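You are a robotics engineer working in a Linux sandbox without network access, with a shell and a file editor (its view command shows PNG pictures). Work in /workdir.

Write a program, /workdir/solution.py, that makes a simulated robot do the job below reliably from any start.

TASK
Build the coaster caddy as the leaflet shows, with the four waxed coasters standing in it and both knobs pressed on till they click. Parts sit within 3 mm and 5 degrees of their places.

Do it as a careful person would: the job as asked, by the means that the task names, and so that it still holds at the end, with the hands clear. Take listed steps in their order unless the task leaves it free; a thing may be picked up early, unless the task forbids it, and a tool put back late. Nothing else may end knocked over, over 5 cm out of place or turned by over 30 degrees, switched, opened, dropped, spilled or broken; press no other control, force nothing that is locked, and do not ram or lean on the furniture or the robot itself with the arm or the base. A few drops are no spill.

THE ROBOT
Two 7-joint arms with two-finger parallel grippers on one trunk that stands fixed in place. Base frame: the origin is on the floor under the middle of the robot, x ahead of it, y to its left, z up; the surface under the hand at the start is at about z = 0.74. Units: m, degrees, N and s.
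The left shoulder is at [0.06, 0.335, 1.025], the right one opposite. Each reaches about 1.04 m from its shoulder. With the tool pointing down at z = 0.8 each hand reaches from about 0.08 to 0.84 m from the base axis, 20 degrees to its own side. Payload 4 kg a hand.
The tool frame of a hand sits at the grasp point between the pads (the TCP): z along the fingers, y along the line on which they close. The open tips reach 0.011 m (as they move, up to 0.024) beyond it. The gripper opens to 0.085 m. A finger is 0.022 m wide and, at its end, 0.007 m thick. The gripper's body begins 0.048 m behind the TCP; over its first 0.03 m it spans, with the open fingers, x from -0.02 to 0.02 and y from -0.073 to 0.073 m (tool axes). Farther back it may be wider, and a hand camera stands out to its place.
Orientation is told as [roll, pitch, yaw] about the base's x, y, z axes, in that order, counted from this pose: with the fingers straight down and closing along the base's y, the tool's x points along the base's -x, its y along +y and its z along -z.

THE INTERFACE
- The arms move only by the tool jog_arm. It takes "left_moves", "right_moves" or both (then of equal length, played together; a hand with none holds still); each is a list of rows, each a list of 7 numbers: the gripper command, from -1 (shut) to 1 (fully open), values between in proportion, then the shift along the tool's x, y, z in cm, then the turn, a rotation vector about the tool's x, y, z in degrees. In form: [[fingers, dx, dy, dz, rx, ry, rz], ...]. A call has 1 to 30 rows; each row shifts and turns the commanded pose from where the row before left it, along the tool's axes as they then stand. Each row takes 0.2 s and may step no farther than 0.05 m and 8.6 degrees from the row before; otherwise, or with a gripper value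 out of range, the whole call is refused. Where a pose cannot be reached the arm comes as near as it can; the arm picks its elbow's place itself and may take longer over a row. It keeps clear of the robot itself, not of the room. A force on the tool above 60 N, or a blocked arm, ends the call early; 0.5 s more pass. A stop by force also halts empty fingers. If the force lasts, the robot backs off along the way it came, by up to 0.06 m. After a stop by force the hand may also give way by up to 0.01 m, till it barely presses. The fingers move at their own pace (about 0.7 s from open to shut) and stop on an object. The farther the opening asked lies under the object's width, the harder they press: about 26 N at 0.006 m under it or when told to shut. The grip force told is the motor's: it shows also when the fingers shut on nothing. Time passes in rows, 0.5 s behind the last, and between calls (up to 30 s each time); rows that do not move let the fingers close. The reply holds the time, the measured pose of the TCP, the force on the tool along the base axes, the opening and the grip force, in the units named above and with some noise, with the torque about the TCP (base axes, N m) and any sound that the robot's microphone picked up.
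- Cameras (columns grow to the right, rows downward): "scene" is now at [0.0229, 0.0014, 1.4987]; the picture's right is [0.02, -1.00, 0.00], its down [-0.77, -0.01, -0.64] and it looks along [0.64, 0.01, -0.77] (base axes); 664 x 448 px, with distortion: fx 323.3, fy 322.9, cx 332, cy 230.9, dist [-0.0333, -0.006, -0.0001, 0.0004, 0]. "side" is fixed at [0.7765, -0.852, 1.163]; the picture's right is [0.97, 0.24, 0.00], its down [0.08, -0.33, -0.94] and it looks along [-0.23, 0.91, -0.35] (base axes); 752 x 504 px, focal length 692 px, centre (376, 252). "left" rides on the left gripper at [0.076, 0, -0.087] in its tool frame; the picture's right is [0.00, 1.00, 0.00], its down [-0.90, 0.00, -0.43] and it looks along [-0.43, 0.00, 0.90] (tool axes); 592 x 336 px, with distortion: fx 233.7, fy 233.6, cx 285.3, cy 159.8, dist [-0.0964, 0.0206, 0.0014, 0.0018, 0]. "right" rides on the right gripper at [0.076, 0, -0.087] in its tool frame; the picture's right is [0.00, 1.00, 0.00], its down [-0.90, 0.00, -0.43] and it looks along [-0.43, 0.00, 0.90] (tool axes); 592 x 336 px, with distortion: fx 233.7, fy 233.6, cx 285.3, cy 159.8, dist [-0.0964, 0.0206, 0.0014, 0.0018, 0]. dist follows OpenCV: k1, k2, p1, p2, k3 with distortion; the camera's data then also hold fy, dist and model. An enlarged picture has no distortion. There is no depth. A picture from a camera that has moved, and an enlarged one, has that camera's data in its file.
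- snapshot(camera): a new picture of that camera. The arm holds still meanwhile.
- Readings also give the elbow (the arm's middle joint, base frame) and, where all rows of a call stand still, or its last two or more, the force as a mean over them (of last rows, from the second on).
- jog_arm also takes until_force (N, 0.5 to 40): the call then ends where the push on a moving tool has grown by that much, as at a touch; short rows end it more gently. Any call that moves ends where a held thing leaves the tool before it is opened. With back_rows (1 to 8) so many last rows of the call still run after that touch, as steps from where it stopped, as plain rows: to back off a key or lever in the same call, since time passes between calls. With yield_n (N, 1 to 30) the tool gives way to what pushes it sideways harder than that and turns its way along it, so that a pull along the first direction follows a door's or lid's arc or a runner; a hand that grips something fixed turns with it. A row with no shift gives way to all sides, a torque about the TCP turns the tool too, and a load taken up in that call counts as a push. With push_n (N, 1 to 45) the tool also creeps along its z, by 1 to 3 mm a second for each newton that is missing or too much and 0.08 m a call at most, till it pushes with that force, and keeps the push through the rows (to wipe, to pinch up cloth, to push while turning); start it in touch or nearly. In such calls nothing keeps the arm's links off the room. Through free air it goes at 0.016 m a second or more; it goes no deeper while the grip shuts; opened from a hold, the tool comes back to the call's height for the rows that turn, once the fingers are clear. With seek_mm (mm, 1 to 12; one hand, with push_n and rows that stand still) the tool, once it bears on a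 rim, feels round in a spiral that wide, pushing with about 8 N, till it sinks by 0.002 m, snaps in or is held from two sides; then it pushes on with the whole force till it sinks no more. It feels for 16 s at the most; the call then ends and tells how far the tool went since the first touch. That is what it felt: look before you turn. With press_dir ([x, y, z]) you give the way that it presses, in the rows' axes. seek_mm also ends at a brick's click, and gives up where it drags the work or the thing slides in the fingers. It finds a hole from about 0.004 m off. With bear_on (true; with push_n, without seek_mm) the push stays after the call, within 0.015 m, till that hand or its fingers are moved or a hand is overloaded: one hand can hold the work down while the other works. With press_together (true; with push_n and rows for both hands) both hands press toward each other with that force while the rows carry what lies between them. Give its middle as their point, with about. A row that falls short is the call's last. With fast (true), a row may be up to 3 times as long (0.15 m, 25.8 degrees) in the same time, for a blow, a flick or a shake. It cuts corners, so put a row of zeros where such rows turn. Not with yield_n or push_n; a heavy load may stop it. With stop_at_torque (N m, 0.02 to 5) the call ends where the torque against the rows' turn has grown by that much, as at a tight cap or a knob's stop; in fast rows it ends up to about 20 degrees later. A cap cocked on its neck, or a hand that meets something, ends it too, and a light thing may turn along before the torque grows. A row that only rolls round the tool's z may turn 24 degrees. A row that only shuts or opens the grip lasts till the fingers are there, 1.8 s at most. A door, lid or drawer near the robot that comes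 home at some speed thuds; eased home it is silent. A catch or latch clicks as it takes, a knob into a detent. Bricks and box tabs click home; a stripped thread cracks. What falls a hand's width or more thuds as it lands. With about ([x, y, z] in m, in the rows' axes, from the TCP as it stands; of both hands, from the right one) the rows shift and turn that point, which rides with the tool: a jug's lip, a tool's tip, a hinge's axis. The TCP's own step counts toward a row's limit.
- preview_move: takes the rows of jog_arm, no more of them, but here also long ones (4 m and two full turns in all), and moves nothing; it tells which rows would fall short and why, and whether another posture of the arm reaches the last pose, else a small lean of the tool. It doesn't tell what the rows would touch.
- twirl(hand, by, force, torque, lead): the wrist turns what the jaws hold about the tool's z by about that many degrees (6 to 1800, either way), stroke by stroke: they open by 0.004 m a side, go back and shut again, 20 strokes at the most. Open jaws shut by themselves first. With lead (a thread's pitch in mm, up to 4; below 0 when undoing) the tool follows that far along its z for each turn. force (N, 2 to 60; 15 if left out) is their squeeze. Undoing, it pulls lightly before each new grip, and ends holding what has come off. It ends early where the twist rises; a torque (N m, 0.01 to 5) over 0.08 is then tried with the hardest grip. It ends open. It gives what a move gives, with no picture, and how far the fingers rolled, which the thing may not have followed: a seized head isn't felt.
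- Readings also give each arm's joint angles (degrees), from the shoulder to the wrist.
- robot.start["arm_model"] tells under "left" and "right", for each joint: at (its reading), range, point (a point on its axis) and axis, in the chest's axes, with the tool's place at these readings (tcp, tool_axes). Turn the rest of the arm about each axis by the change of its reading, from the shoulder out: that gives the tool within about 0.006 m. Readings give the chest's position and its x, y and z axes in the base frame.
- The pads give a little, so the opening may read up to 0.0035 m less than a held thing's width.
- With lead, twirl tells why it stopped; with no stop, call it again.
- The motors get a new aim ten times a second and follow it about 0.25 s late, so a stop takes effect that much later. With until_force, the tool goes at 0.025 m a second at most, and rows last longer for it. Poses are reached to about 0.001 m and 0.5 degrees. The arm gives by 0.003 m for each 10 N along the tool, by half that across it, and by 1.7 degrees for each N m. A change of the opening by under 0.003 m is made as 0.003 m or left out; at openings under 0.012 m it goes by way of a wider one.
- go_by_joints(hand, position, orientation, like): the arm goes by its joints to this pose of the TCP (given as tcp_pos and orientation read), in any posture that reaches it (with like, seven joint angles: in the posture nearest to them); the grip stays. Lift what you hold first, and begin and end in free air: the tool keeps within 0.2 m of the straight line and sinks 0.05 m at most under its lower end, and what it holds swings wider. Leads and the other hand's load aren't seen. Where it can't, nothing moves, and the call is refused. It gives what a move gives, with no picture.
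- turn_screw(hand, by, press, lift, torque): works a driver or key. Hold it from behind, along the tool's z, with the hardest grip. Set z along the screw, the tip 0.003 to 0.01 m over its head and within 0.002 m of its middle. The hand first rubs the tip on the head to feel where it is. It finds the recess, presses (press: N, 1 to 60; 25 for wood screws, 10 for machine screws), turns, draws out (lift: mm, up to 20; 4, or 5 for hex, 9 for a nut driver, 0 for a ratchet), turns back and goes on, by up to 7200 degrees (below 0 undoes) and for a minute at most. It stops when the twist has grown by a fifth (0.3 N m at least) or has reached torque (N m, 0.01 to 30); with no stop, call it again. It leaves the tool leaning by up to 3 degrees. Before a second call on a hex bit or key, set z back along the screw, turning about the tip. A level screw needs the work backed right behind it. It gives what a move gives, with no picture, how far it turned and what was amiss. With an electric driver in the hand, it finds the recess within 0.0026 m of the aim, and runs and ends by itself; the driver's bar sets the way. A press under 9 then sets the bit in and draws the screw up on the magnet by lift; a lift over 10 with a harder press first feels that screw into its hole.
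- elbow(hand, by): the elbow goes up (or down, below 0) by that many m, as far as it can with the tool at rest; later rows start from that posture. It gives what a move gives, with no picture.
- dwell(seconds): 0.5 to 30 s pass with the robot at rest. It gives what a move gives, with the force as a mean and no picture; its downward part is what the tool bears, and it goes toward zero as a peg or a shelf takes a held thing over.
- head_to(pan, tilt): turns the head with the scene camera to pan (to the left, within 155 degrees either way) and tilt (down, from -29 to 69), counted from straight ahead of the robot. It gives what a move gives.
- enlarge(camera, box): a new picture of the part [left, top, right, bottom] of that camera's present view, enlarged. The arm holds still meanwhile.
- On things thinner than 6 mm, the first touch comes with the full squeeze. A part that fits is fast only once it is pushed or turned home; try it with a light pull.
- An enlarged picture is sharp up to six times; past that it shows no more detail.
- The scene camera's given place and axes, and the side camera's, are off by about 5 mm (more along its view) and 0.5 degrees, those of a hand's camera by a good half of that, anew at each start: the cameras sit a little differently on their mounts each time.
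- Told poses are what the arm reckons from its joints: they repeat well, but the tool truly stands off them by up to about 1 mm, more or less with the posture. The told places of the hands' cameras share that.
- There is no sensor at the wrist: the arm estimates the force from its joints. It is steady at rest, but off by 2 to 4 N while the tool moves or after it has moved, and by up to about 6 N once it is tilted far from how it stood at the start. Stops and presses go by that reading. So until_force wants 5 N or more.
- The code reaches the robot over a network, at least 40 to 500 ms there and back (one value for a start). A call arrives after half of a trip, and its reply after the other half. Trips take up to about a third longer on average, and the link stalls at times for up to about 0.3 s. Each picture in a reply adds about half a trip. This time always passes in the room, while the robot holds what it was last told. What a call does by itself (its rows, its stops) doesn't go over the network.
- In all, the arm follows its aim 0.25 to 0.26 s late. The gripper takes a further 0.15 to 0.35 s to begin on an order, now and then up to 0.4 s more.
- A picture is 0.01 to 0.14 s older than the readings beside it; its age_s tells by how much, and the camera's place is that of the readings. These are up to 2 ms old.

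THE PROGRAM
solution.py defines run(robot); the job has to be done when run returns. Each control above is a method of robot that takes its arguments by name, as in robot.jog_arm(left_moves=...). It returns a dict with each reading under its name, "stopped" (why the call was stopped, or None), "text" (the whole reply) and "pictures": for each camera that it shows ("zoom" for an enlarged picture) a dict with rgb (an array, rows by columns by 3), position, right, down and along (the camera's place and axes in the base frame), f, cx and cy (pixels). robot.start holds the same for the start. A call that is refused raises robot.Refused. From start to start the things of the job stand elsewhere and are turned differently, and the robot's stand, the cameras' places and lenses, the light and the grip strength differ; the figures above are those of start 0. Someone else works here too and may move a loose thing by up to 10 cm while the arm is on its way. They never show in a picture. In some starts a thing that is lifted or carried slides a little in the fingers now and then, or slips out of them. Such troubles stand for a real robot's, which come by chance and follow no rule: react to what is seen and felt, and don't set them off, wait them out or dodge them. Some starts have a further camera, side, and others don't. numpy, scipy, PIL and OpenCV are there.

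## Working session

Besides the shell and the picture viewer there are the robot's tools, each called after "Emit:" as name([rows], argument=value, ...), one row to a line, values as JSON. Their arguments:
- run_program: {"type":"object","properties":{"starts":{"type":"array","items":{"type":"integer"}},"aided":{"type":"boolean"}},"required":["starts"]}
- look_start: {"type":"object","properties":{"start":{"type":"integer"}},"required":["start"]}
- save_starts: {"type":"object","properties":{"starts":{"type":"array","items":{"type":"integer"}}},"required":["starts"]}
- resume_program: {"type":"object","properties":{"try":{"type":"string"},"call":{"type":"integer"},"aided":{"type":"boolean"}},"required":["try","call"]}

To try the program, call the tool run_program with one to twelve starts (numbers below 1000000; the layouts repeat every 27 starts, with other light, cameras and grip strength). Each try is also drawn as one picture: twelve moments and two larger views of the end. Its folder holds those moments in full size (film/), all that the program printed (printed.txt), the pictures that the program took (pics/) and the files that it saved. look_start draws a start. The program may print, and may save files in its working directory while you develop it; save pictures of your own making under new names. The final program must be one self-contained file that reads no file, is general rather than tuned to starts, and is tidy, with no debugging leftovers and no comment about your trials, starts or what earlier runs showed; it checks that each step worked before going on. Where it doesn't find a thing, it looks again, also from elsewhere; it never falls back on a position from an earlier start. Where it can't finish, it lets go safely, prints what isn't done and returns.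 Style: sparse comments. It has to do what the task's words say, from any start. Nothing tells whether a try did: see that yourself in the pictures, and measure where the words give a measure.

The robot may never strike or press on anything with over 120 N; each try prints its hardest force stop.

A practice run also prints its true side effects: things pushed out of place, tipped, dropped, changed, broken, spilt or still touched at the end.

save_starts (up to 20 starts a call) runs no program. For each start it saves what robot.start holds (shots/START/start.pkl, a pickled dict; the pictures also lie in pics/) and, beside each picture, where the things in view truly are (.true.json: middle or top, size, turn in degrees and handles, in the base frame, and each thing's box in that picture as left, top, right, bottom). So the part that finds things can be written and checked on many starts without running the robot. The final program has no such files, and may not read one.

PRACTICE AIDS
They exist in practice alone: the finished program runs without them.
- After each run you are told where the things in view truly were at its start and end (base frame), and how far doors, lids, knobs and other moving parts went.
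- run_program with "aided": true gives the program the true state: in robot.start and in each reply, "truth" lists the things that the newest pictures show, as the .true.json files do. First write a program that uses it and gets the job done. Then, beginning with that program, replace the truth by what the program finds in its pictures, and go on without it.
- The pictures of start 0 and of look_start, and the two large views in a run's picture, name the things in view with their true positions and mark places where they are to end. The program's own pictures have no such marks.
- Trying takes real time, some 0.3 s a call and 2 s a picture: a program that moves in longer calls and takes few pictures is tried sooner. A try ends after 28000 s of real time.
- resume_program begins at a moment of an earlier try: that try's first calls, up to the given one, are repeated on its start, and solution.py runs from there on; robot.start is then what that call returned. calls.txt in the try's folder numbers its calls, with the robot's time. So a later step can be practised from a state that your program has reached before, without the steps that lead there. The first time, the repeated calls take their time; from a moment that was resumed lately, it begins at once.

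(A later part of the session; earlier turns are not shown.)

```bash
cd /workdir && wc -l dev/p*.py && sed -n 1,420p dev/p5_job.py
```

```text
   352 dev/p1_geom.py
   443 dev/p2_vision.py
   279 dev/p3_arm.py
   451 dev/p4_kit.py
   744 dev/p5_job.py
    45 dev/plan_test.py
  2314 total


# ---------------------------------------------------------------- the job

HEADS = [dict(pan=-8, tilt=56), dict(pan=5, tilt=50), dict(pan=-20, tilt=62)]
WORKSPACE = np.array([(0.18, 0.38, TABLE), (0.18, -0.6, TABLE), (0.8, 0.45, 1.03), (0.95, -0.5, 1.0)])


class Odds:
    """Where an opening may lie (mm), judged by the touches that have missed it."""
    GRID = np.moveaxis(np.indices((71, 71)), 0, -1) * 0.2 - 7

    def __init__(self, about, play):
        self.about, self.play = about, np.array(play)
        self.chance = sum(share / size ** 2 * np.exp(-0.5 * (norm(self.GRID) / size) ** 2)
                          for share, size in ((0.85, 0.9), (0.15, 2.4)))

    def missed(self, at):
        self.chance *= 1 - 0.9 * np.prod(ramp(abs(self.GRID + self.about - at) - self.play, 0.3, -0.3), -1)

    def best(self):
        within = ndimage.uniform_filter(self.chance, (self.play * 10).astype(int) | 1, mode="constant")
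        hit = ndimage.gaussian_filter(within, 2)
        return self.about + self.GRID[np.unravel_index((hit * (1 - 1e-3 * norm(self.GRID))).argmax(), hit.shape)]


@dataclass
class Plan:
    arm: Arm
    part: Part
    grip: Grip
    cost: float
    seat: np.ndarray = None  # the part on the base; None if it is only to be set down elsewhere
    put: np.ndarray = None  # the tool's pose as it sets it down
    tilt: float = 0.0
    lead: float = 1.0  # the part's leading end
    G: np.ndarray = None  # the part in the tool frame, while it is held
    width: float = 0.0
    watch: Watch = None
    slid: bool = False

    def take(self):
        return self.part.T @ self.grip.rock @ self.grip.T

    def opening(self):
        return self.grip.width + self.grip.play

    def held(self):
        return self.arm.T @ self.G

    def squared(self):
        """The held part in the tool frame, as flat jaws leave it."""
        G = turning(self.G[:3, :3] @ self.grip.T[:3, 1], (0, 1, 0)) @ self.G
        G[:3, 3] = self.G[0, 3], -G[1, :3] @ self.grip.T[:3, 3], self.G[2, 3]
        return G

    def load(self):
        """The part in the tool frame; if it has slid, in all the ways that it may hang."""
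        shape = self.part.kind.shape.moved(inverse(self.grip.T) if self.G is None else self.G)
        if not self.slid:
            return shape
        pad, down = pose((0, 0, 0.014)), -UP @ self.arm.T[:3, :3]
        x, _, z = shape.middle() - pad[:3, 3]
        swing = 2 * wrap(np.degrees(np.arctan2(down[0], down[2]) - np.arctan2(x, z)))
        sunk = pose(0.008 * down) @ pad
        return total(shape.moved(sunk @ pose(pitch=a) @ inverse(pad)) for a in np.linspace(0, swing, 5))

    def way_in(self, height):
        """The part's pose in the frame of its seat, at this height."""
        heights, *values = np.transpose(self.part.kind.way_in)
        shift, slope = (self.lead * np.interp(height / MM, heights, v) for v in values)
        return pose((shift * MM, 0, height + self.part.kind.rest), 0, slope, self.tilt)


class Job:
    def __init__(self, robot):
        self.robot = robot
        self.failures = (Trouble, robot.Refused)
        self.arms = [Arm(robot, side) for side in ("left", "right")]
        self.bench = Bench()
        self.holding = None  # the plan of the part in a hand
        self.spot = None  # where the part in work was last known
        self.tried = []  # the arms and grips used since a part was last fitted

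    # -------- moving

    def route(self, arm, B, margin=0.03):
        """A path for the open hand that rises no higher than it must and ends straight over B."""
        obstacles, hand = self.bench.obstacles(), hand_shape(OPEN)
        way = [arm.aim] + arm.sweep(arm.aim, B)
        need = []
        for T in way:
            while clearance(hand.moved(T), obstacles, margin) < margin:
                T = raised(T, 0.015)
            need.append(T[2, 3])
        need = np.minimum(np.maximum.accumulate(need), np.maximum.accumulate(need[::-1])[::-1])
        way = [raised(T, z - T[2, 3]) for T, z in zip(way, ndimage.maximum_filter1d(need, 3))]
        return line(arm.aim, way[0], 0.02), paced(way, margin + 0.005)

    def make_way(self, arm):
        for other in self.arms:
            if other is not arm:
                self.park(other)
        self.untangle(arm)

    def untangle(self, arm):
        """Brings an arm that has wound up back to its usual posture, high over the bench."""
        if arm.tangled():
            reach = wrist(arm.aim) - arm.shoulder
            arm.follow([shifted(arm.aim, 0.04 * unit(UP + unit(reach * (1, 1, 0)) * np.sign(0.5 - norm(reach))))])
            for path in self.route(arm, arm.home):
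                arm.follow(path)
            if arm.T[2, 3] < 1.06:
                raise Trouble(f"the {arm.side} arm is stuck")
            arm.go_home()

    def way_to(self, arm, B, onward=()):
        """A route to over B that the arm can follow, as well as these poses after it; or None."""
        for margin in (0.03, 0.012):
            rise, across = self.route(arm, B, margin)
            if arm.can_follow(rise + across + list(onward)):
                return rise, across
        return None

    def can_travel(self, arm, B, onward=()):
        self.make_way(arm)
        return self.way_to(arm, B, onward) is not None

    def travel(self, arm, B, command=1.0):
        rise, across = self.way_to(arm, B) or self.route(arm, B)
        self.move(arm, rise)
        arm.command = command
        self.move(arm, across)

    def move(self, arm, path, **options):
        stopped = arm.follow(path, **options)
        self.check_hold()
        if stopped:
            raise Trouble(f"the {arm.side} hand was stopped: {stopped}")

    def park(self, arm):
        if gap(arm.T, arm.rest)[0] < 0.03:
            return
        if self.bench.row is None:
            up = raised(arm.aim, max(0.0, 1.08 - arm.T[2, 3]))
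            self.move(arm, line(arm.aim, up, 0.03) + arm.sweep(up, arm.rest))
        else:
            self.untangle(arm)
            self.travel(arm, arm.rest)

    def check_hold(self):
        plan = self.holding
        if plan:
            self.spot = apply(plan.held(), plan.part.kind.shape.middle())
            if plan.part.kind is END and 0.006 < plan.arm.width < plan.width - 0.002:
                plan.G, plan.width, plan.slid = inverse(plan.arm.T) @ raised(plan.held(), -0.04), plan.arm.width, True
                raise Trouble("the end piece slid down to its peg")
            if plan.arm.width < plan.width - 0.005:
                self.holding = None
                raise Trouble(f"the {plan.part.kind.name} slipped out")

    # -------- looking

    def overview(self, head):
        for arm in self.arms:
            self.park(arm)
        self.robot.head_to(**head)
        whole = Picture(self.robot.snapshot(camera="scene")["pictures"]["scene"])
        corners = whole.project(WORKSPACE)
        box = np.clip([corners.min(0), corners.max(0)], 0, whole.size).astype(int).ravel().tolist()
        return Picture(self.robot.enlarge(camera="scene", box=box)["pictures"]["zoom"])

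    def survey(self):
        for arm in self.arms:
            arm.calibrate(self.robot.start["pictures"][arm.side])
        for picture in map(self.overview, HEADS):
            if self.bench.lay_out(picture):
                self.bench.find_loose(picture, True)
                return
        raise Trouble("the kit wasn't found")

    def look_round(self, spot):
        """Pictures of a spot from four sides."""
        arm = self.arms[int(spot[1] < 0.03)]
        things, obstacles = self.bench.things(), self.bench.obstacles()
        near = spot + 0.02 * (np.indices((3, 3, 2)).reshape(3, -1).T - (1, 1, 0))
        near = near[things.distance(near) > 0]
        views = []
        for yaw, lean in product(np.arange(0, 360, 30) + RANDOM.uniform(0, 30), (0, 15, 30)):
            for back in np.arange(0.11, 0.33, 0.03):
                T = tool(spot, yaw, lean) @ pose((0, 0, -back))
                if clearance(hand_shape(OPEN).moved(T), obstacles) >= 0.03:
                    eye = apply(T, CAMERA[:3, 3])
                    hidden = np.any([solid.hides(near, eye) for solid in things.solids], 0).sum() / 18
                    cost = 2 * arm.strain(T) ** 2 + 3 * back + 2 * hidden - lean / 100 + RANDOM.uniform(0, 0.2)
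                    views.append((cost, T, unit(eye - spot)))
                    break
        pictures, sides = [], []
        while views and len(pictures) < 4:
            costs = [cost + 2 * max([np.exp(-(norm(side - other) / 0.6) ** 2) for other in sides], default=0)
                     for cost, _, side in views]
            _, T, side = views.pop(np.argmin(costs))
            if self.can_travel(arm, T):
                self.travel(arm, T)
                pictures.append(arm.look())
                sides.append(side)
        return pictures

    def look_near(self, kind, spot):
        self.bench.unsure = column(spot, 0.12, spot[2] + kind.shape.reach())
        pictures = self.look_round(np.r_[spot[:2], min(spot[2], TABLE + 0.05)])
        if not all([self.bench.check_base(picture) for picture in pictures]):
            self.look_for_base()
        return len(pictures) > 1 and self.bench.find_stray(pictures, kind, spot)

    def look_all_over(self, kind, head):
        picture, before = self.overview(head), self.bench.missing(kind)
        self.bench.find_loose(picture, True)
        spots = self.bench.unexplained(picture, kind) + [self.bench.base[:3, 3] + 0.03 * UP]
        return self.bench.missing(kind) < before or any(self.look_near(kind, spot) for spot in spots)

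    def look_for(self, kind):
        """Looks for a missing part where it was last, then all over the bench, and all that again if need be."""
        found = any((self.spot is not None and self.look_near(kind, self.spot)) or self.look_all_over(kind, head)
                    for head in HEADS)
        self.spot = None
        if not found:
            raise Lost(f"the {kind.name} wasn't found")

    def look_for_base(self):
        if not any(self.bench.find_base(picture) for picture in map(self.overview, HEADS)):
            raise Trouble("the base wasn't found")
        self.bench.rough.add("base")

    def sight(self, plan):
        """Checks the held part and measures it against the caddy, in one picture."""
        arm, part = plan.arm, plan.part
        picture = arm.look()
        self.check_hold()
        if part.slides < 3 and plan.watch.slid(picture, part.kind.slide):
            plan.slid, part.slides = True, part.slides + 1
            raise Trouble(f"the {part.kind.name} slid in the fingers")
        held = Guess(part.kind.shape.moved(plan.G), arm.T, spread(0, 0.4, 0, 0.3, 0, 0.3))
        plan.G = inverse(arm.T) @ fit([picture], held, self.bench.things(), 0.002).T @ plan.G
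        if not self.bench.check_base(picture, part.kind.shape.moved(plan.held())):
            raise Trouble("the caddy isn't where it was")

    # -------- planning

    def seat_choices(self, kind):
        seats = self.bench.free_seats(kind)
        done = [part.T for part in self.bench.fitted if part.kind is kind]
        if kind is COASTER:  # along the row, all facing one way
            seats = [min(seats, key=lambda S: min(gap(S, T)[0] for T in done))] if done else [seats[0], seats[-1]]
        far = max(seats, key=lambda S: gap(self.bench.base @ S, self.bench.fixed["stand"])[0])
        for S, turn, tilt in product(seats, kind.turns, kind.tilts):
            seat = S @ pose(yaw=turn)
            if not (kind is COASTER and done and gap(seat, done[0])[1] > 90):
                yield seat, tilt, 1.0 * (kind is END and S is not far) + abs(tilt) / 20

    def goal(self, plan):
        """The tool's pose with the part in its seat."""
        return self.bench.base @ plan.seat @ pose(roll=plan.tilt) @ plan.grip.T

    def takes(self, part, grips):
        for arm, grip in product(self.arms, grips):
            plan = Plan(arm, part, grip, grip.cost)
            T = plan.take()
            if T[2, 2] < -0.35 and arm.lifting_strain(T) <= 1.1:
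                plan.cost += 0.7 * self.tried.count((arm, grip))
                plan.cost += arm.lifting_strain(T) ** 2 + gap(arm.T, T)[0] / 2 + arm.turn_to(T) / 900
                yield plan

    def roomy(self, plans):
        """The cheapest of these plans that leave the hand room, with the cost of their tightness."""
        rooms, best = {}, []
        for plan in sorted(plans, key=lambda plan: plan.cost):
            if len(best) >= 6 and plan.cost > sorted(p.cost for p in best)[5]:
                break
            if plan.grip not in rooms:
                rooms[plan.grip] = self.bench.room(plan.take(), plan.opening(), plan.part)
            if rooms[plan.grip] > plan.grip.room:
                room = 0.012
                if plan.seat is not None:
                    room = self.bench.room(self.goal(plan), plan.grip.width + 0.004, plan.part)
                plan.cost += 3 * (1 - rooms[plan.grip] / 0.012) ** 2 + 3 * (1 - room / 0.012) ** 2
                best += [plan] if room > -0.004 * (plan.part.kind is COASTER) else []  # its neighbour tips aside
        return sorted(best, key=lambda plan: plan.cost)

    def plans(self, part):
        """The ways to fit this part."""
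        found, grips = [], part.kind.grips + (TIGHT_GRIPS if self.bench.sticks(part) else [])
        for start, (seat, tilt, cost) in product(self.takes(part, grips), self.seat_choices(part.kind)):
            plan, arm = replace(start, seat=seat, tilt=tilt, lead=np.sign(start.grip.T[0, 3] + 1e-6)), start.arm
            put = self.goal(plan)
            strain = arm.lifting_strain(put)
            plan.cost += cost + strain ** 2 + abs(arm.winding(put) - arm.winding(plan.take())) / 600
            found += [plan] if strain <= 1.1 else []
        return self.roomy(found)

    def carry_way(self, plan, A, B):
        hand, relief = hand_shape(plan.grip.width), self.bench.relief(plan.part)
        return plan.arm.lowest_way(A, B, hand, plan.load(), relief, from_here=plan.G is not None)

    def seat_plan(self, parts):
        routed = []
        for plan in sorted((plan for part in parts for plan in self.plans(part)), key=lambda plan: plan.cost)[:12]:
            if len(routed) >= 3 and plan.cost + 0.3 > min(other.cost for other, _ in routed):
                break
            hover = raised(self.goal(plan), plan.part.kind.hover + plan.part.kind.rest)
            on, _, toll = self.carry_way(plan, plan.take(), hover)
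            plan.cost += 2 * max(map(plan.arm.strain, on)) ** 2 + toll / 3
            routed.append((plan, on))
        for plan, on in sorted(routed, key=lambda pair: pair[0].cost):
            if self.can_travel(plan.arm, drawn_back(plan.take(), 0.06), [plan.take()] + on + [self.goal(plan)]):
                return plan
        return None

    def as_if(self, part, T, planner):
        """What a planner would give if the part lay at T."""
        before, part.T = part.T, settled(part.kind, T)
        found = planner(part)
        part.T = before
        return found

    def upright_takes(self, part):
        return self.roomy(self.takes(part, part.upright_grips()))

    def pivots(self, part):
        """The ways to stand this part up where it lies."""
        grips = [Pivot(part, wall, along, pose(roll=-away) @ pose(pitch=aside) @ tool((0, 0, 0), yaw),
                       cost=abs(aside) / 50 + 0.3 * (yaw % 180 == 0))
                 for wall, along in self.bench.walls_at(part.kind, part.T)
                 for yaw, away, aside in product(range(0, 360, 90), (4, 14), (0, 20, -20))]
        things, hand, found = self.bench.things(part) + self.bench.keep_off, hand_shape(0.0), []
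        for plan in self.roomy(self.takes(part, grips)):
            way = plan.grip.way[::9]
            if all(plan.arm.lifting_strain(T) < 1 and clearance(hand.moved(T), things, 0.002) > 0.001 for T in way):
                found.append(plan)
        return found if found and self.as_if(part, found[0].grip.stood, self.upright_takes) else []

    def pivot_plan(self, parts):
        for plan in sorted((plan for part in parts for plan in self.pivots(part)), key=lambda plan: plan.cost):
            way = [plan.take()] + plan.grip.way
            if self.can_travel(plan.arm, drawn_back(way[0], 0.06), way + [raised(way[-1], 0.08)]):
                return plan
        return None

    def next_plans(self, part):
        """The ways to fit this part, or to stand it up if it has fallen over."""
        return self.plans(part) or self.pivots(part)

    def drag_way(self, plan, B):
        """The tool's level way to over B, straight or along the bench's front; None if something would be met."""
        A, row, shares = plan.take(), self.bench.row, np.linspace(0, 1, 17)
        things, hand = self.bench.things(plan.part), hand_shape(plan.opening())
        part = plan.part.placed().moved(inverse(A))
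        least = clearance(part.moved(A), things, 0.004) - 0.001
        turns = plan.arm.turns(A, B, shares, False)
        if gap(*turns[:2])[1] > 100 / 16:
            return None
        B = raised(B, (A - B)[2, 3])
        for lane in (None, -0.12, -0.14, -0.16, -0.18, -0.2):
            a, b = (T if lane is None else shifted(T, row[:3, 1] * (lane - (inverse(row) @ T)[1, 3])) for T in (A, B))
            along = [shifted(R, (a + s * (b - a))[:3, 3]) for R, s in zip(turns, shares)]
            way = line(A, a, 0.01) + along + line(b, B, 0.01)
            if all(clearance(part.moved(T), things, 0.004) > least for T in way):
                return [A] + way if all(clearance(hand.moved(T), things, 0.004) > 0 for T in way) else None
        return None

    def free_spots(self, plan, onward):
        """The handiest places for the part from which that planner gets on; each with the tool's pose and way there."""
        arm, part, bench, dragged = plan.arm, plan.part, self.bench, isinstance(plan.grip, Drag)
        A, G = (plan.take(), inverse(plan.grip.T)) if plan.G is None else (arm.aim, plan.G)
        down, shape = plan.grip.down, part.kind.shape
        down = shifted(down, -np.r_[apply(down, shape.middle())[:2], shape.bottom(down)])
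        by_walls = bench.wall_places(part.kind, down) if onward == self.next_plans else []
        things, load = bench.things(part) + bench.keep_off, plan.load()

        def cost(T):
            return 2 * arm.lifting_strain(T) ** 2 + gap(A, T)[0] * 2 + abs(arm.winding(T) - arm.winding(A)) / 300

        for margin in (0.004,) if by_walls else (0.025, 0.007):
            apart, tried = 0.015 if by_walls else 0.07, [A]
            for T in sorted((P @ inverse(G) for P in by_walls or bench.free_places(part, down, margin)), key=cost):
                if cost(T) >= 3.5 or len(tried) >= 30:
                    break
                if (all(d > apart or angle > 25 for d, angle in (gap(T, other) for other in tried))
                        and clearance(load.moved(T), things) > margin
                        and bench.room(T, plan.opening(), part) > margin / 3):
                    tried.append(T)
                    way = self.drag_way(plan, T) if dragged else True
                    if way and (not onward or self.as_if(part, T @ G, onward)):
                        yield T @ G, T, way if dragged else self.carry_way(plan, A, T)[0]

    def shift_plan(self, parts, onward, moves):
        """A way to bring one of these parts, by one of its moves, to where that planner gets on."""
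        plans = [plan for part in parts for plan in self.roomy(self.takes(part, moves(part)))]
        for plan in sorted(plans, key=lambda plan: plan.cost)[:6]:
            for _, plan.put, way in islice(self.free_spots(plan, onward), 6):
                if self.can_travel(plan.arm, drawn_back(plan.take(), 0.06), [plan.take()] + way + [plan.put]):
                    return plan
        return None

    def choose(self, kind):
        parts = self.bench.loose_ones(kind)
        strays, laid_out = [part for part in parts if part.stray], [part for part in parts if not part.stray]
        if kind.wood == "pale":  # from the open end of their holder
            laid_out = sorted(laid_out, key=lambda part: gap(part.T, self.bench.base)[0])[:1]
        planners = [self.seat_plan, self.pivot_plan]
        planners += [partial(self.shift_plan, onward=onward, moves=moves)
                     for onward in (self.next_plans, self.upright_takes, None)
                     for moves in (Part.flat_grips, Part.upright_grips, Part.drags)]
        for group, planner in product((strays, laid_out), planners):
            plan = planner(group)
            if plan:
                return plan
        self.forget((strays + laid_out)[0])
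        raise Trouble(f"the {kind.name} can't be reached")
```

```bash
cd /workdir && sed -n 420,900p dev/p5_job.py
```

```text
    def forget(self, part):
        """Has a part looked for afresh."""
        self.bench.loose.remove(part)
        self.spot = part.middle()

    # -------- the steps

    def approach(self, kind):
        """Brings a hand over a part of this kind and looks at it; None if things aren't as planned."""
        plan = self.choose(kind)
        before, self.spot = plan.part.T, plan.part.middle()
        self.tried.append((plan.arm, plan.grip))
        self.travel(plan.arm, drawn_back(plan.take(), 0.06))
        picture = plan.arm.look()
        if not self.bench.update(picture, plan.part):
            self.look_for_base()
        elif plan.part in self.bench.loose:
            if kind is KNOB and self.bench.lies_down(picture, plan.part):
                self.forget(plan.part)
            elif gap(before, plan.part.T)[0] < 0.03:
                room = self.bench.room(plan.take(), plan.opening(), plan.part)
                return plan if room > plan.grip.room - 0.0005 else None
        return None

    def come_down(self, plan, T):
        arm = plan.arm
        arm.command = 2 * plan.opening() / OPEN - 1
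        over = drawn_back(T, min(0.15, arm.T[2, 3] - T[2, 3]))
        self.move(arm, line(arm.aim, over, 0.01) + [over] * 3)
        self.move(arm, line(over, T, 0.005), until_force=10)

    def pivot(self, plan):
        arm, part, grip = plan.arm, plan.part, plan.grip
        self.forget(part)
        self.come_down(plan, plan.take())
        idle = arm.force
        self.move(arm, line(arm.aim, grip.way[0], 0.002), bearing=True)
        if (arm.force - idle) @ grip.out > 2.5:
            self.move(arm, grip.way[1:], bearing=True)
            part.T = grip.stood
            self.bench.loose.append(part)
            self.spot = part.middle()
        slowly = line(arm.aim, raised(arm.aim, 0.008), 0.0005)
        self.move(arm, slowly + [raised(arm.aim, z) for z in (0.012, 0.02, 0.035, 0.05)])

    def drag(self, plan):
        arm, way = plan.arm, self.drag_way(plan, plan.put)
        self.forget(plan.part)
        if way:
            self.come_down(plan, raised(way[0], 0.008))
            arm.follow(line(arm.aim, raised(way[0], -0.005), 0.0015), until_force=5)
            way = paced(way[:1] + way, 0.004)
            for piece in np.array_split(np.array(way), len(way) // 25 + 1):
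                arm.follow([raised(T, arm.aim[2, 3] - T[2, 3]) for T in piece], push_n=6)
            self.spot = arm.T[:3, 3] + TIP * arm.T[:3, 2]
            self.move(arm, line(arm.aim, raised(arm.aim, 0.04), 0.008))

    def take(self, plan):
        arm, part = plan.arm, plan.part
        self.forget(part)
        self.come_down(plan, plan.take())
        arm.grip(0.0)
        if not -0.004 < arm.width - plan.grip.width < 0.002:
            raise Trouble(f"the fingers didn't close on the {part.kind.name}")
        plan.G = inverse(arm.T) @ part.T @ plan.grip.rock
        plan.G, plan.width, self.holding = plan.squared(), arm.width, plan
        plan.watch = Watch(arm.look(), plan.load().moved(arm.T), self.bench.things())
        if self.bench.sticks(part):  # out the way that it leans
            self.move(arm, line(arm.aim, shifted(arm.aim, 0.055 * part.T[:3, 2]), 0.003), until_force=12)

    def seating(self, plan, height, offset=(0, 0)):
        """The tool pose that holds the part at this height over its seat."""
        goal = self.bench.base @ plan.seat @ shifted(plan.way_in(height), np.r_[offset, 0] * MM)
        T = goal @ inverse(plan.squared())
        return shifted(T, goal[:3, 3] - (T @ plan.G)[:3, 3])

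    def standing(self, plan):
        """The held part's offset from its way in (mm) and its height over its seat."""
        at = apply(inverse(self.bench.base @ plan.seat), plan.held()[:3, 3]) - plan.part.kind.rest * UP
        return (at - plan.way_in(at[2])[:3, 3])[:2] / MM, at[2]

    def carry(self, plan):
        """Brings the held part over its seat, with a look before the narrow stretch."""
        arm = plan.arm
        for leg in range(6):
            hover = self.seating(plan, plan.part.kind.hover)
            distance, angle = gap(arm.T, hover)
            if leg and distance < 0.008 and angle < 8:
                return
            way, roomy, _ = self.carry_way(plan, arm.aim, hover)
            self.move(arm, way[:roomy])
            if leg or len(way) - roomy < 4:
                self.move(arm, paced([arm.aim] + way[roomy:] + [hover], 0.005), until_force=9)
            self.sight(plan)
        raise Trouble(f"the {plan.part.kind.name} didn't get over its place")

    def feel_in(self, plan):
        """Lowers the held part; where it catches, tries likely places round about. True once it is home."""
        arm, kind = plan.arm, plan.part.kind
        gates = np.array(list(kind.gates)) * MM
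        wanted = aimed = np.zeros(2)
        height, caught, gate, odds = kind.hover, np.inf, None, None
        for _ in range(22):
            last = max([-0.006, *gates[gates + 0.004 < height] + 0.0025])
            steps = [height]
            while steps[-1] > last:
                near = any(-0.004 < steps[-1] - z < 0.005 for z in (*gates, 0.0, -0.004))
                steps.append(max(last, steps[-1] - (0.0012 if near else 0.004)))
            down = [self.seating(plan, z, aimed) for z in steps]
            lift = raised(arm.aim, max(0.0, down[0][2, 3] - arm.aim[2, 3]))
            stopped = arm.follow([lift] + line(lift, down[0], 0.002, 1) + down, until_force=7)
            self.check_hold()
            at, height = self.standing(plan)
            if height < -0.003 - kind.rest:  # it gives way in the fingers, or nothing is under it
                return False
            if height < (4 + kind.slide) * MM and (stopped or last < 0):
                return True
            if stopped or height > last + 0.002:
                nearest = min(kind.gates, key=lambda z: abs(z - height / MM))
                if nearest == gate and height < caught - 0.004:  # it gives way in the fingers
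                    return False
                if height < caught - 0.0025:
                    caught, gate, odds = height, nearest, Odds(wanted, kind.gates[nearest])
                if height < caught + 0.002:
                    odds.missed(at)
                wanted = odds.best()
                height += 0.0025
            aimed = wanted + np.clip(0.6 * (aimed - at), -1, 1)
        return False

    def insert(self, plan):
        for _ in range(3):
            self.carry(plan)
            if self.feel_in(plan):
                return
            offset, height = self.standing(plan)
            hover = plan.part.kind.hover
            heights = np.arange(min(height + 0.004, hover), hover + 0.002, 0.004)
            self.move(plan.arm, [self.seating(plan, z, offset) for z in heights])
        raise Trouble(f"the {plan.part.kind.name} didn't go home")

    def reach_in(self, arm, T):
        """Brings the shut fingers down to T."""
        if norm(T[:2, 3] - arm.aim[:2, 3]) > 0.02 or abs(wrap(heading(T) - heading(arm.aim))) > 20:
            self.make_way(arm)
            self.travel(arm, raised(T, 0.04), -1.0)
        arm.grip(0.0)
        over = raised(T, arm.aim[2, 3] - T[2, 3])
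        self.move(arm, line(arm.aim, over, 0.008) + line(over, raised(T, 0.025), 0.012))
        self.move(arm, line(arm.aim, T, 0.004), until_force=10)

    def feel_top(self, arm, touch):
        """Sets the shut fingers on a part; returns how much higher than at that pose they stand."""
        self.reach_in(arm, raised(touch, 0.008))
        arm.follow(line(arm.aim, raised(touch, -0.006), 0.0012), until_force=7)
        return arm.T[2, 3] - touch[2, 3]

    def press_home(self, plan):
        """Presses lightly on a part's top; True if it is home."""
        top = plan.part.kind.shape.points()[:, 2].max() * UP
        touch = touching(self.goal(plan), apply(self.bench.base @ plan.seat, top), -UP)
        proud = self.feel_top(plan.arm, touch)
        self.move(plan.arm, line(plan.arm.aim, drawn_back(touch, 0.05), 0.008))
        return abs(proud) < 0.0022

    def handiest(self, choices):
        """Of some costs, arms and poses for the shut fingers, the cheapest arm and pose that can be got to."""
        ranked = sorted(choices, key=lambda choice: choice[0])[:8]
        return next(((arm, T) for _, arm, T in ranked if self.way_to(arm, raised(T, 0.04), [T])), None)

    def presser(self, top):
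        """The handiest arm to press on a point from above, and its pose there."""
        choices = []
        for arm, turn, lean in product(self.arms, range(0, 360, 30), (0, 12, -12, 24, -24, 36, -36)):
            T = touching(tool(top, heading(arm.aim) + turn, lean), top, -UP)
            cost = arm.lifting_strain(T) ** 2 + gap(arm.T, T)[0] + arm.turn_to(T) / 200 + abs(lean) / 40
            choices.append((cost, arm, T))
        choices = sorted(choices, key=lambda choice: choice[0])[:15]
        found = self.handiest((cost - 300 * min(self.bench.room(T, 0.0), 0.008), arm, T) for cost, arm, T in choices)
        return found or choices[0][1:]

    def click(self, knob):
        """Presses a knob that sits on its peg, harder and harder, till it clicks and stays so."""
        self.bench.fitted.remove(knob)
        self.spot = apply(self.bench.base @ knob.T, 0.022 * UP)
        arm, touch = self.presser(self.spot)
        arm.clicked = False
        if self.feel_top(arm, touch) > -0.004:
            for force in (22, 30, 38):
                if not arm.clicked:
                    arm.follow(line(arm.aim, raised(arm.aim, -0.0004 * force), 0.001), until_force=force)
        self.move(arm, line(arm.aim, drawn_back(touch, 0.05), 0.008))
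        if not arm.clicked:
            raise Trouble("the knob didn't click")
        self.bench.fitted.append(replace(knob, clicked=True))
        self.spot = None

    def pushes(self, plan):
        """The ends of a rail, the handier first, each with an arm and its pose as it pushes the rail past its seat."""
        choices = {1: [], -1: []}
        for end, lean, turn in product(choices, (0, 12, 24, 36), (0, 180)):
            turned = pose(pitch=end * lean) @ tool((0, 0, 0), heading(plan.grip.T) + turn)
            T = self.bench.base @ plan.seat @ touching(turned, (end * 0.082, 0, 0.014), np.array([-end, 0, 0]))
            cost = 3 * (1 - self.bench.room(T, 0.0, plan.part) / 0.012) ** 2 + abs(lean - 12) / 60 + turn / 180
            choices[end] += [(cost + arm.lifting_strain(T) ** 2 + (arm is not plan.arm), arm, T) for arm in self.arms]
        for limit in (4.5, np.inf):
            ends = sorted(choices, key=lambda end: min(cost for cost, _, _ in choices[end]))
            found = [(end, self.handiest(choice for choice in choices[end] if choice[0] < limit)) for end in ends]
            if any(push for _, push in found):
                return [(end, *push) for end, push in found if push]
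        raise Trouble("the rail's ends can't be reached")

    def push_along(self, plan, pushes):
        """Pushes a rail that lies in its slots to and fro till it is home."""
        for end, arm, T in (pushes * 3)[:3]:
            out = end * 0.011 * (self.bench.base @ plan.seat)[:3, 0]
            start = shifted(T, out + 0.011 * UP)
            self.reach_in(arm, start)
            arm.follow(line(arm.aim, T, 0.0012), until_force=9)
            self.move(arm, line(arm.aim, shifted(T, out), 0.004) + line(shifted(T, out), raised(start, 0.04), 0.01))
            if self.press_home(plan):
                return True
        return False

    def let_go(self, arm):
        self.holding = None
        arm.grip(arm.width + (0.005 if abs(arm.width - 0.015) < 0.002 else 0.012))
        self.move(arm, line(arm.aim, drawn_back(arm.aim, 0.07), 0.008))

    def put_down(self, plan):
        """Sets the held part on a free spot of the bench, or failing that on whatever is under it."""
        arm, part = plan.arm, plan.part
        spots = (spot for onward in (self.next_plans, None) for spot in islice(self.free_spots(plan, onward), 6))
        for P, T, way in spots:
            if arm.can_follow(way + [T]):
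                self.move(arm, way)
                arm.follow(line(arm.aim, raised(T, -0.012), 0.002), until_force=12 if plan.slid else 6)
                self.check_hold()
                part.T, part.rough, part.stray = settled(part.kind, P), False, True
                self.bench.loose.append(part)
                break
        else:
            height = part.kind.shape.bottom(plan.held()) - TABLE
            arm.follow(line(arm.aim, raised(arm.aim, -height - 0.005), 0.003), until_force=6)
        self.let_go(arm)

    def sits_right(self, plan):
        """Whether the part shows in its seat; its cross edges tell the most about its height."""
        plan.arm.grip(0.05)
        picture, bench, shape = plan.arm.look(), self.bench, plan.part.kind.shape
        base_seen = bench.check_base(picture, shape.moved(bench.base @ plan.seat))
        whole = fit([picture], Guess(shape, bench.base @ plan.seat, spread(0.7, 0.7, 4, 2, 1, 0.5)), bench.things())
        across = Shape(shape.solids, [shape.marks[abs(shape.marks["along"][:, 1]) > 0.7]])
        ends = fit([picture], Guess(across, whole.T, spread(1, 0, 0.7, 0, 0.5, 0)), bench.things(), 0.002)
        return base_seen and whole.change[2] < 0.0025 and min(whole.match, ends.match) > 0.53

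    def fit_one(self, kind):
        plan = self.approach(kind)
        if not plan:
            return
        {Grip: self.take, Pivot: self.pivot, Drag: self.drag}[type(plan.grip)](plan)
        if plan.seat is None:
            return
        pushes = self.pushes(plan) if kind is RAIL else None
        plan.lead = pushes[0][0] if pushes else plan.lead
        self.insert(plan)
        self.let_go(plan.arm)
        plan.part.T = plan.seat
        if kind is RAIL:
            home = self.push_along(plan, pushes)
        else:
            home = kind is KNOB or self.sits_right(plan) or (kind is not COASTER and self.press_home(plan))
        if not home:
            raise Trouble(f"the {kind.name} doesn't sit right")
        self.bench.fitted.append(plan.part)
        self.spot, self.tried = None, []

    def free_hands(self):
        if self.holding:
            self.put_down(self.holding)
        for arm in self.arms:
            if arm.command < 0 and arm.width > 0.004 and arm.command < 2 * arm.width / OPEN - 1.2:
                self.let_go(arm)

    def do_step(self, kind):
        trouble = Trouble(f"the {kind.name} couldn't be taken")
        for _ in range(len(kind.seats) + 14):
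            try:
                self.free_hands()
                if self.bench.missing(kind) and (self.spot is not None or not self.bench.loose_ones(kind)):
                    self.look_for(kind)
                if self.bench.loose_ones(kind):
                    self.fit_one(kind)
                for knob in [part for part in self.bench.fitted if part.kind is KNOB and not part.clicked]:
                    self.click(knob)
            except self.failures as failure:
                trouble = failure
            if not self.bench.free_seats(kind):
                return
            if isinstance(trouble, Lost) and not self.bench.loose_ones(kind):
                break
        raise trouble

    def finish(self):
        for step in [self.free_hands] + [partial(self.park, arm) for arm in self.arms]:
            try:
                step()
            except self.failures as failure:
                print("The hands aren't clear:", failure)

    def build(self):
        self.survey()
        for kind in STEPS:
            self.do_step(kind)


def run(robot):
    job = Job(robot)
    try:
        job.build()
    except Exception as failure:  # whatever it was, the hands must still let go
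        left = [f"{len(job.bench.free_seats(kind))} x {kind.name}" for kind in STEPS if job.bench.free_seats(kind)]
        print(f"Stopped: {failure}. Not fitted: {', '.join(left)}.")
    job.finish()
```

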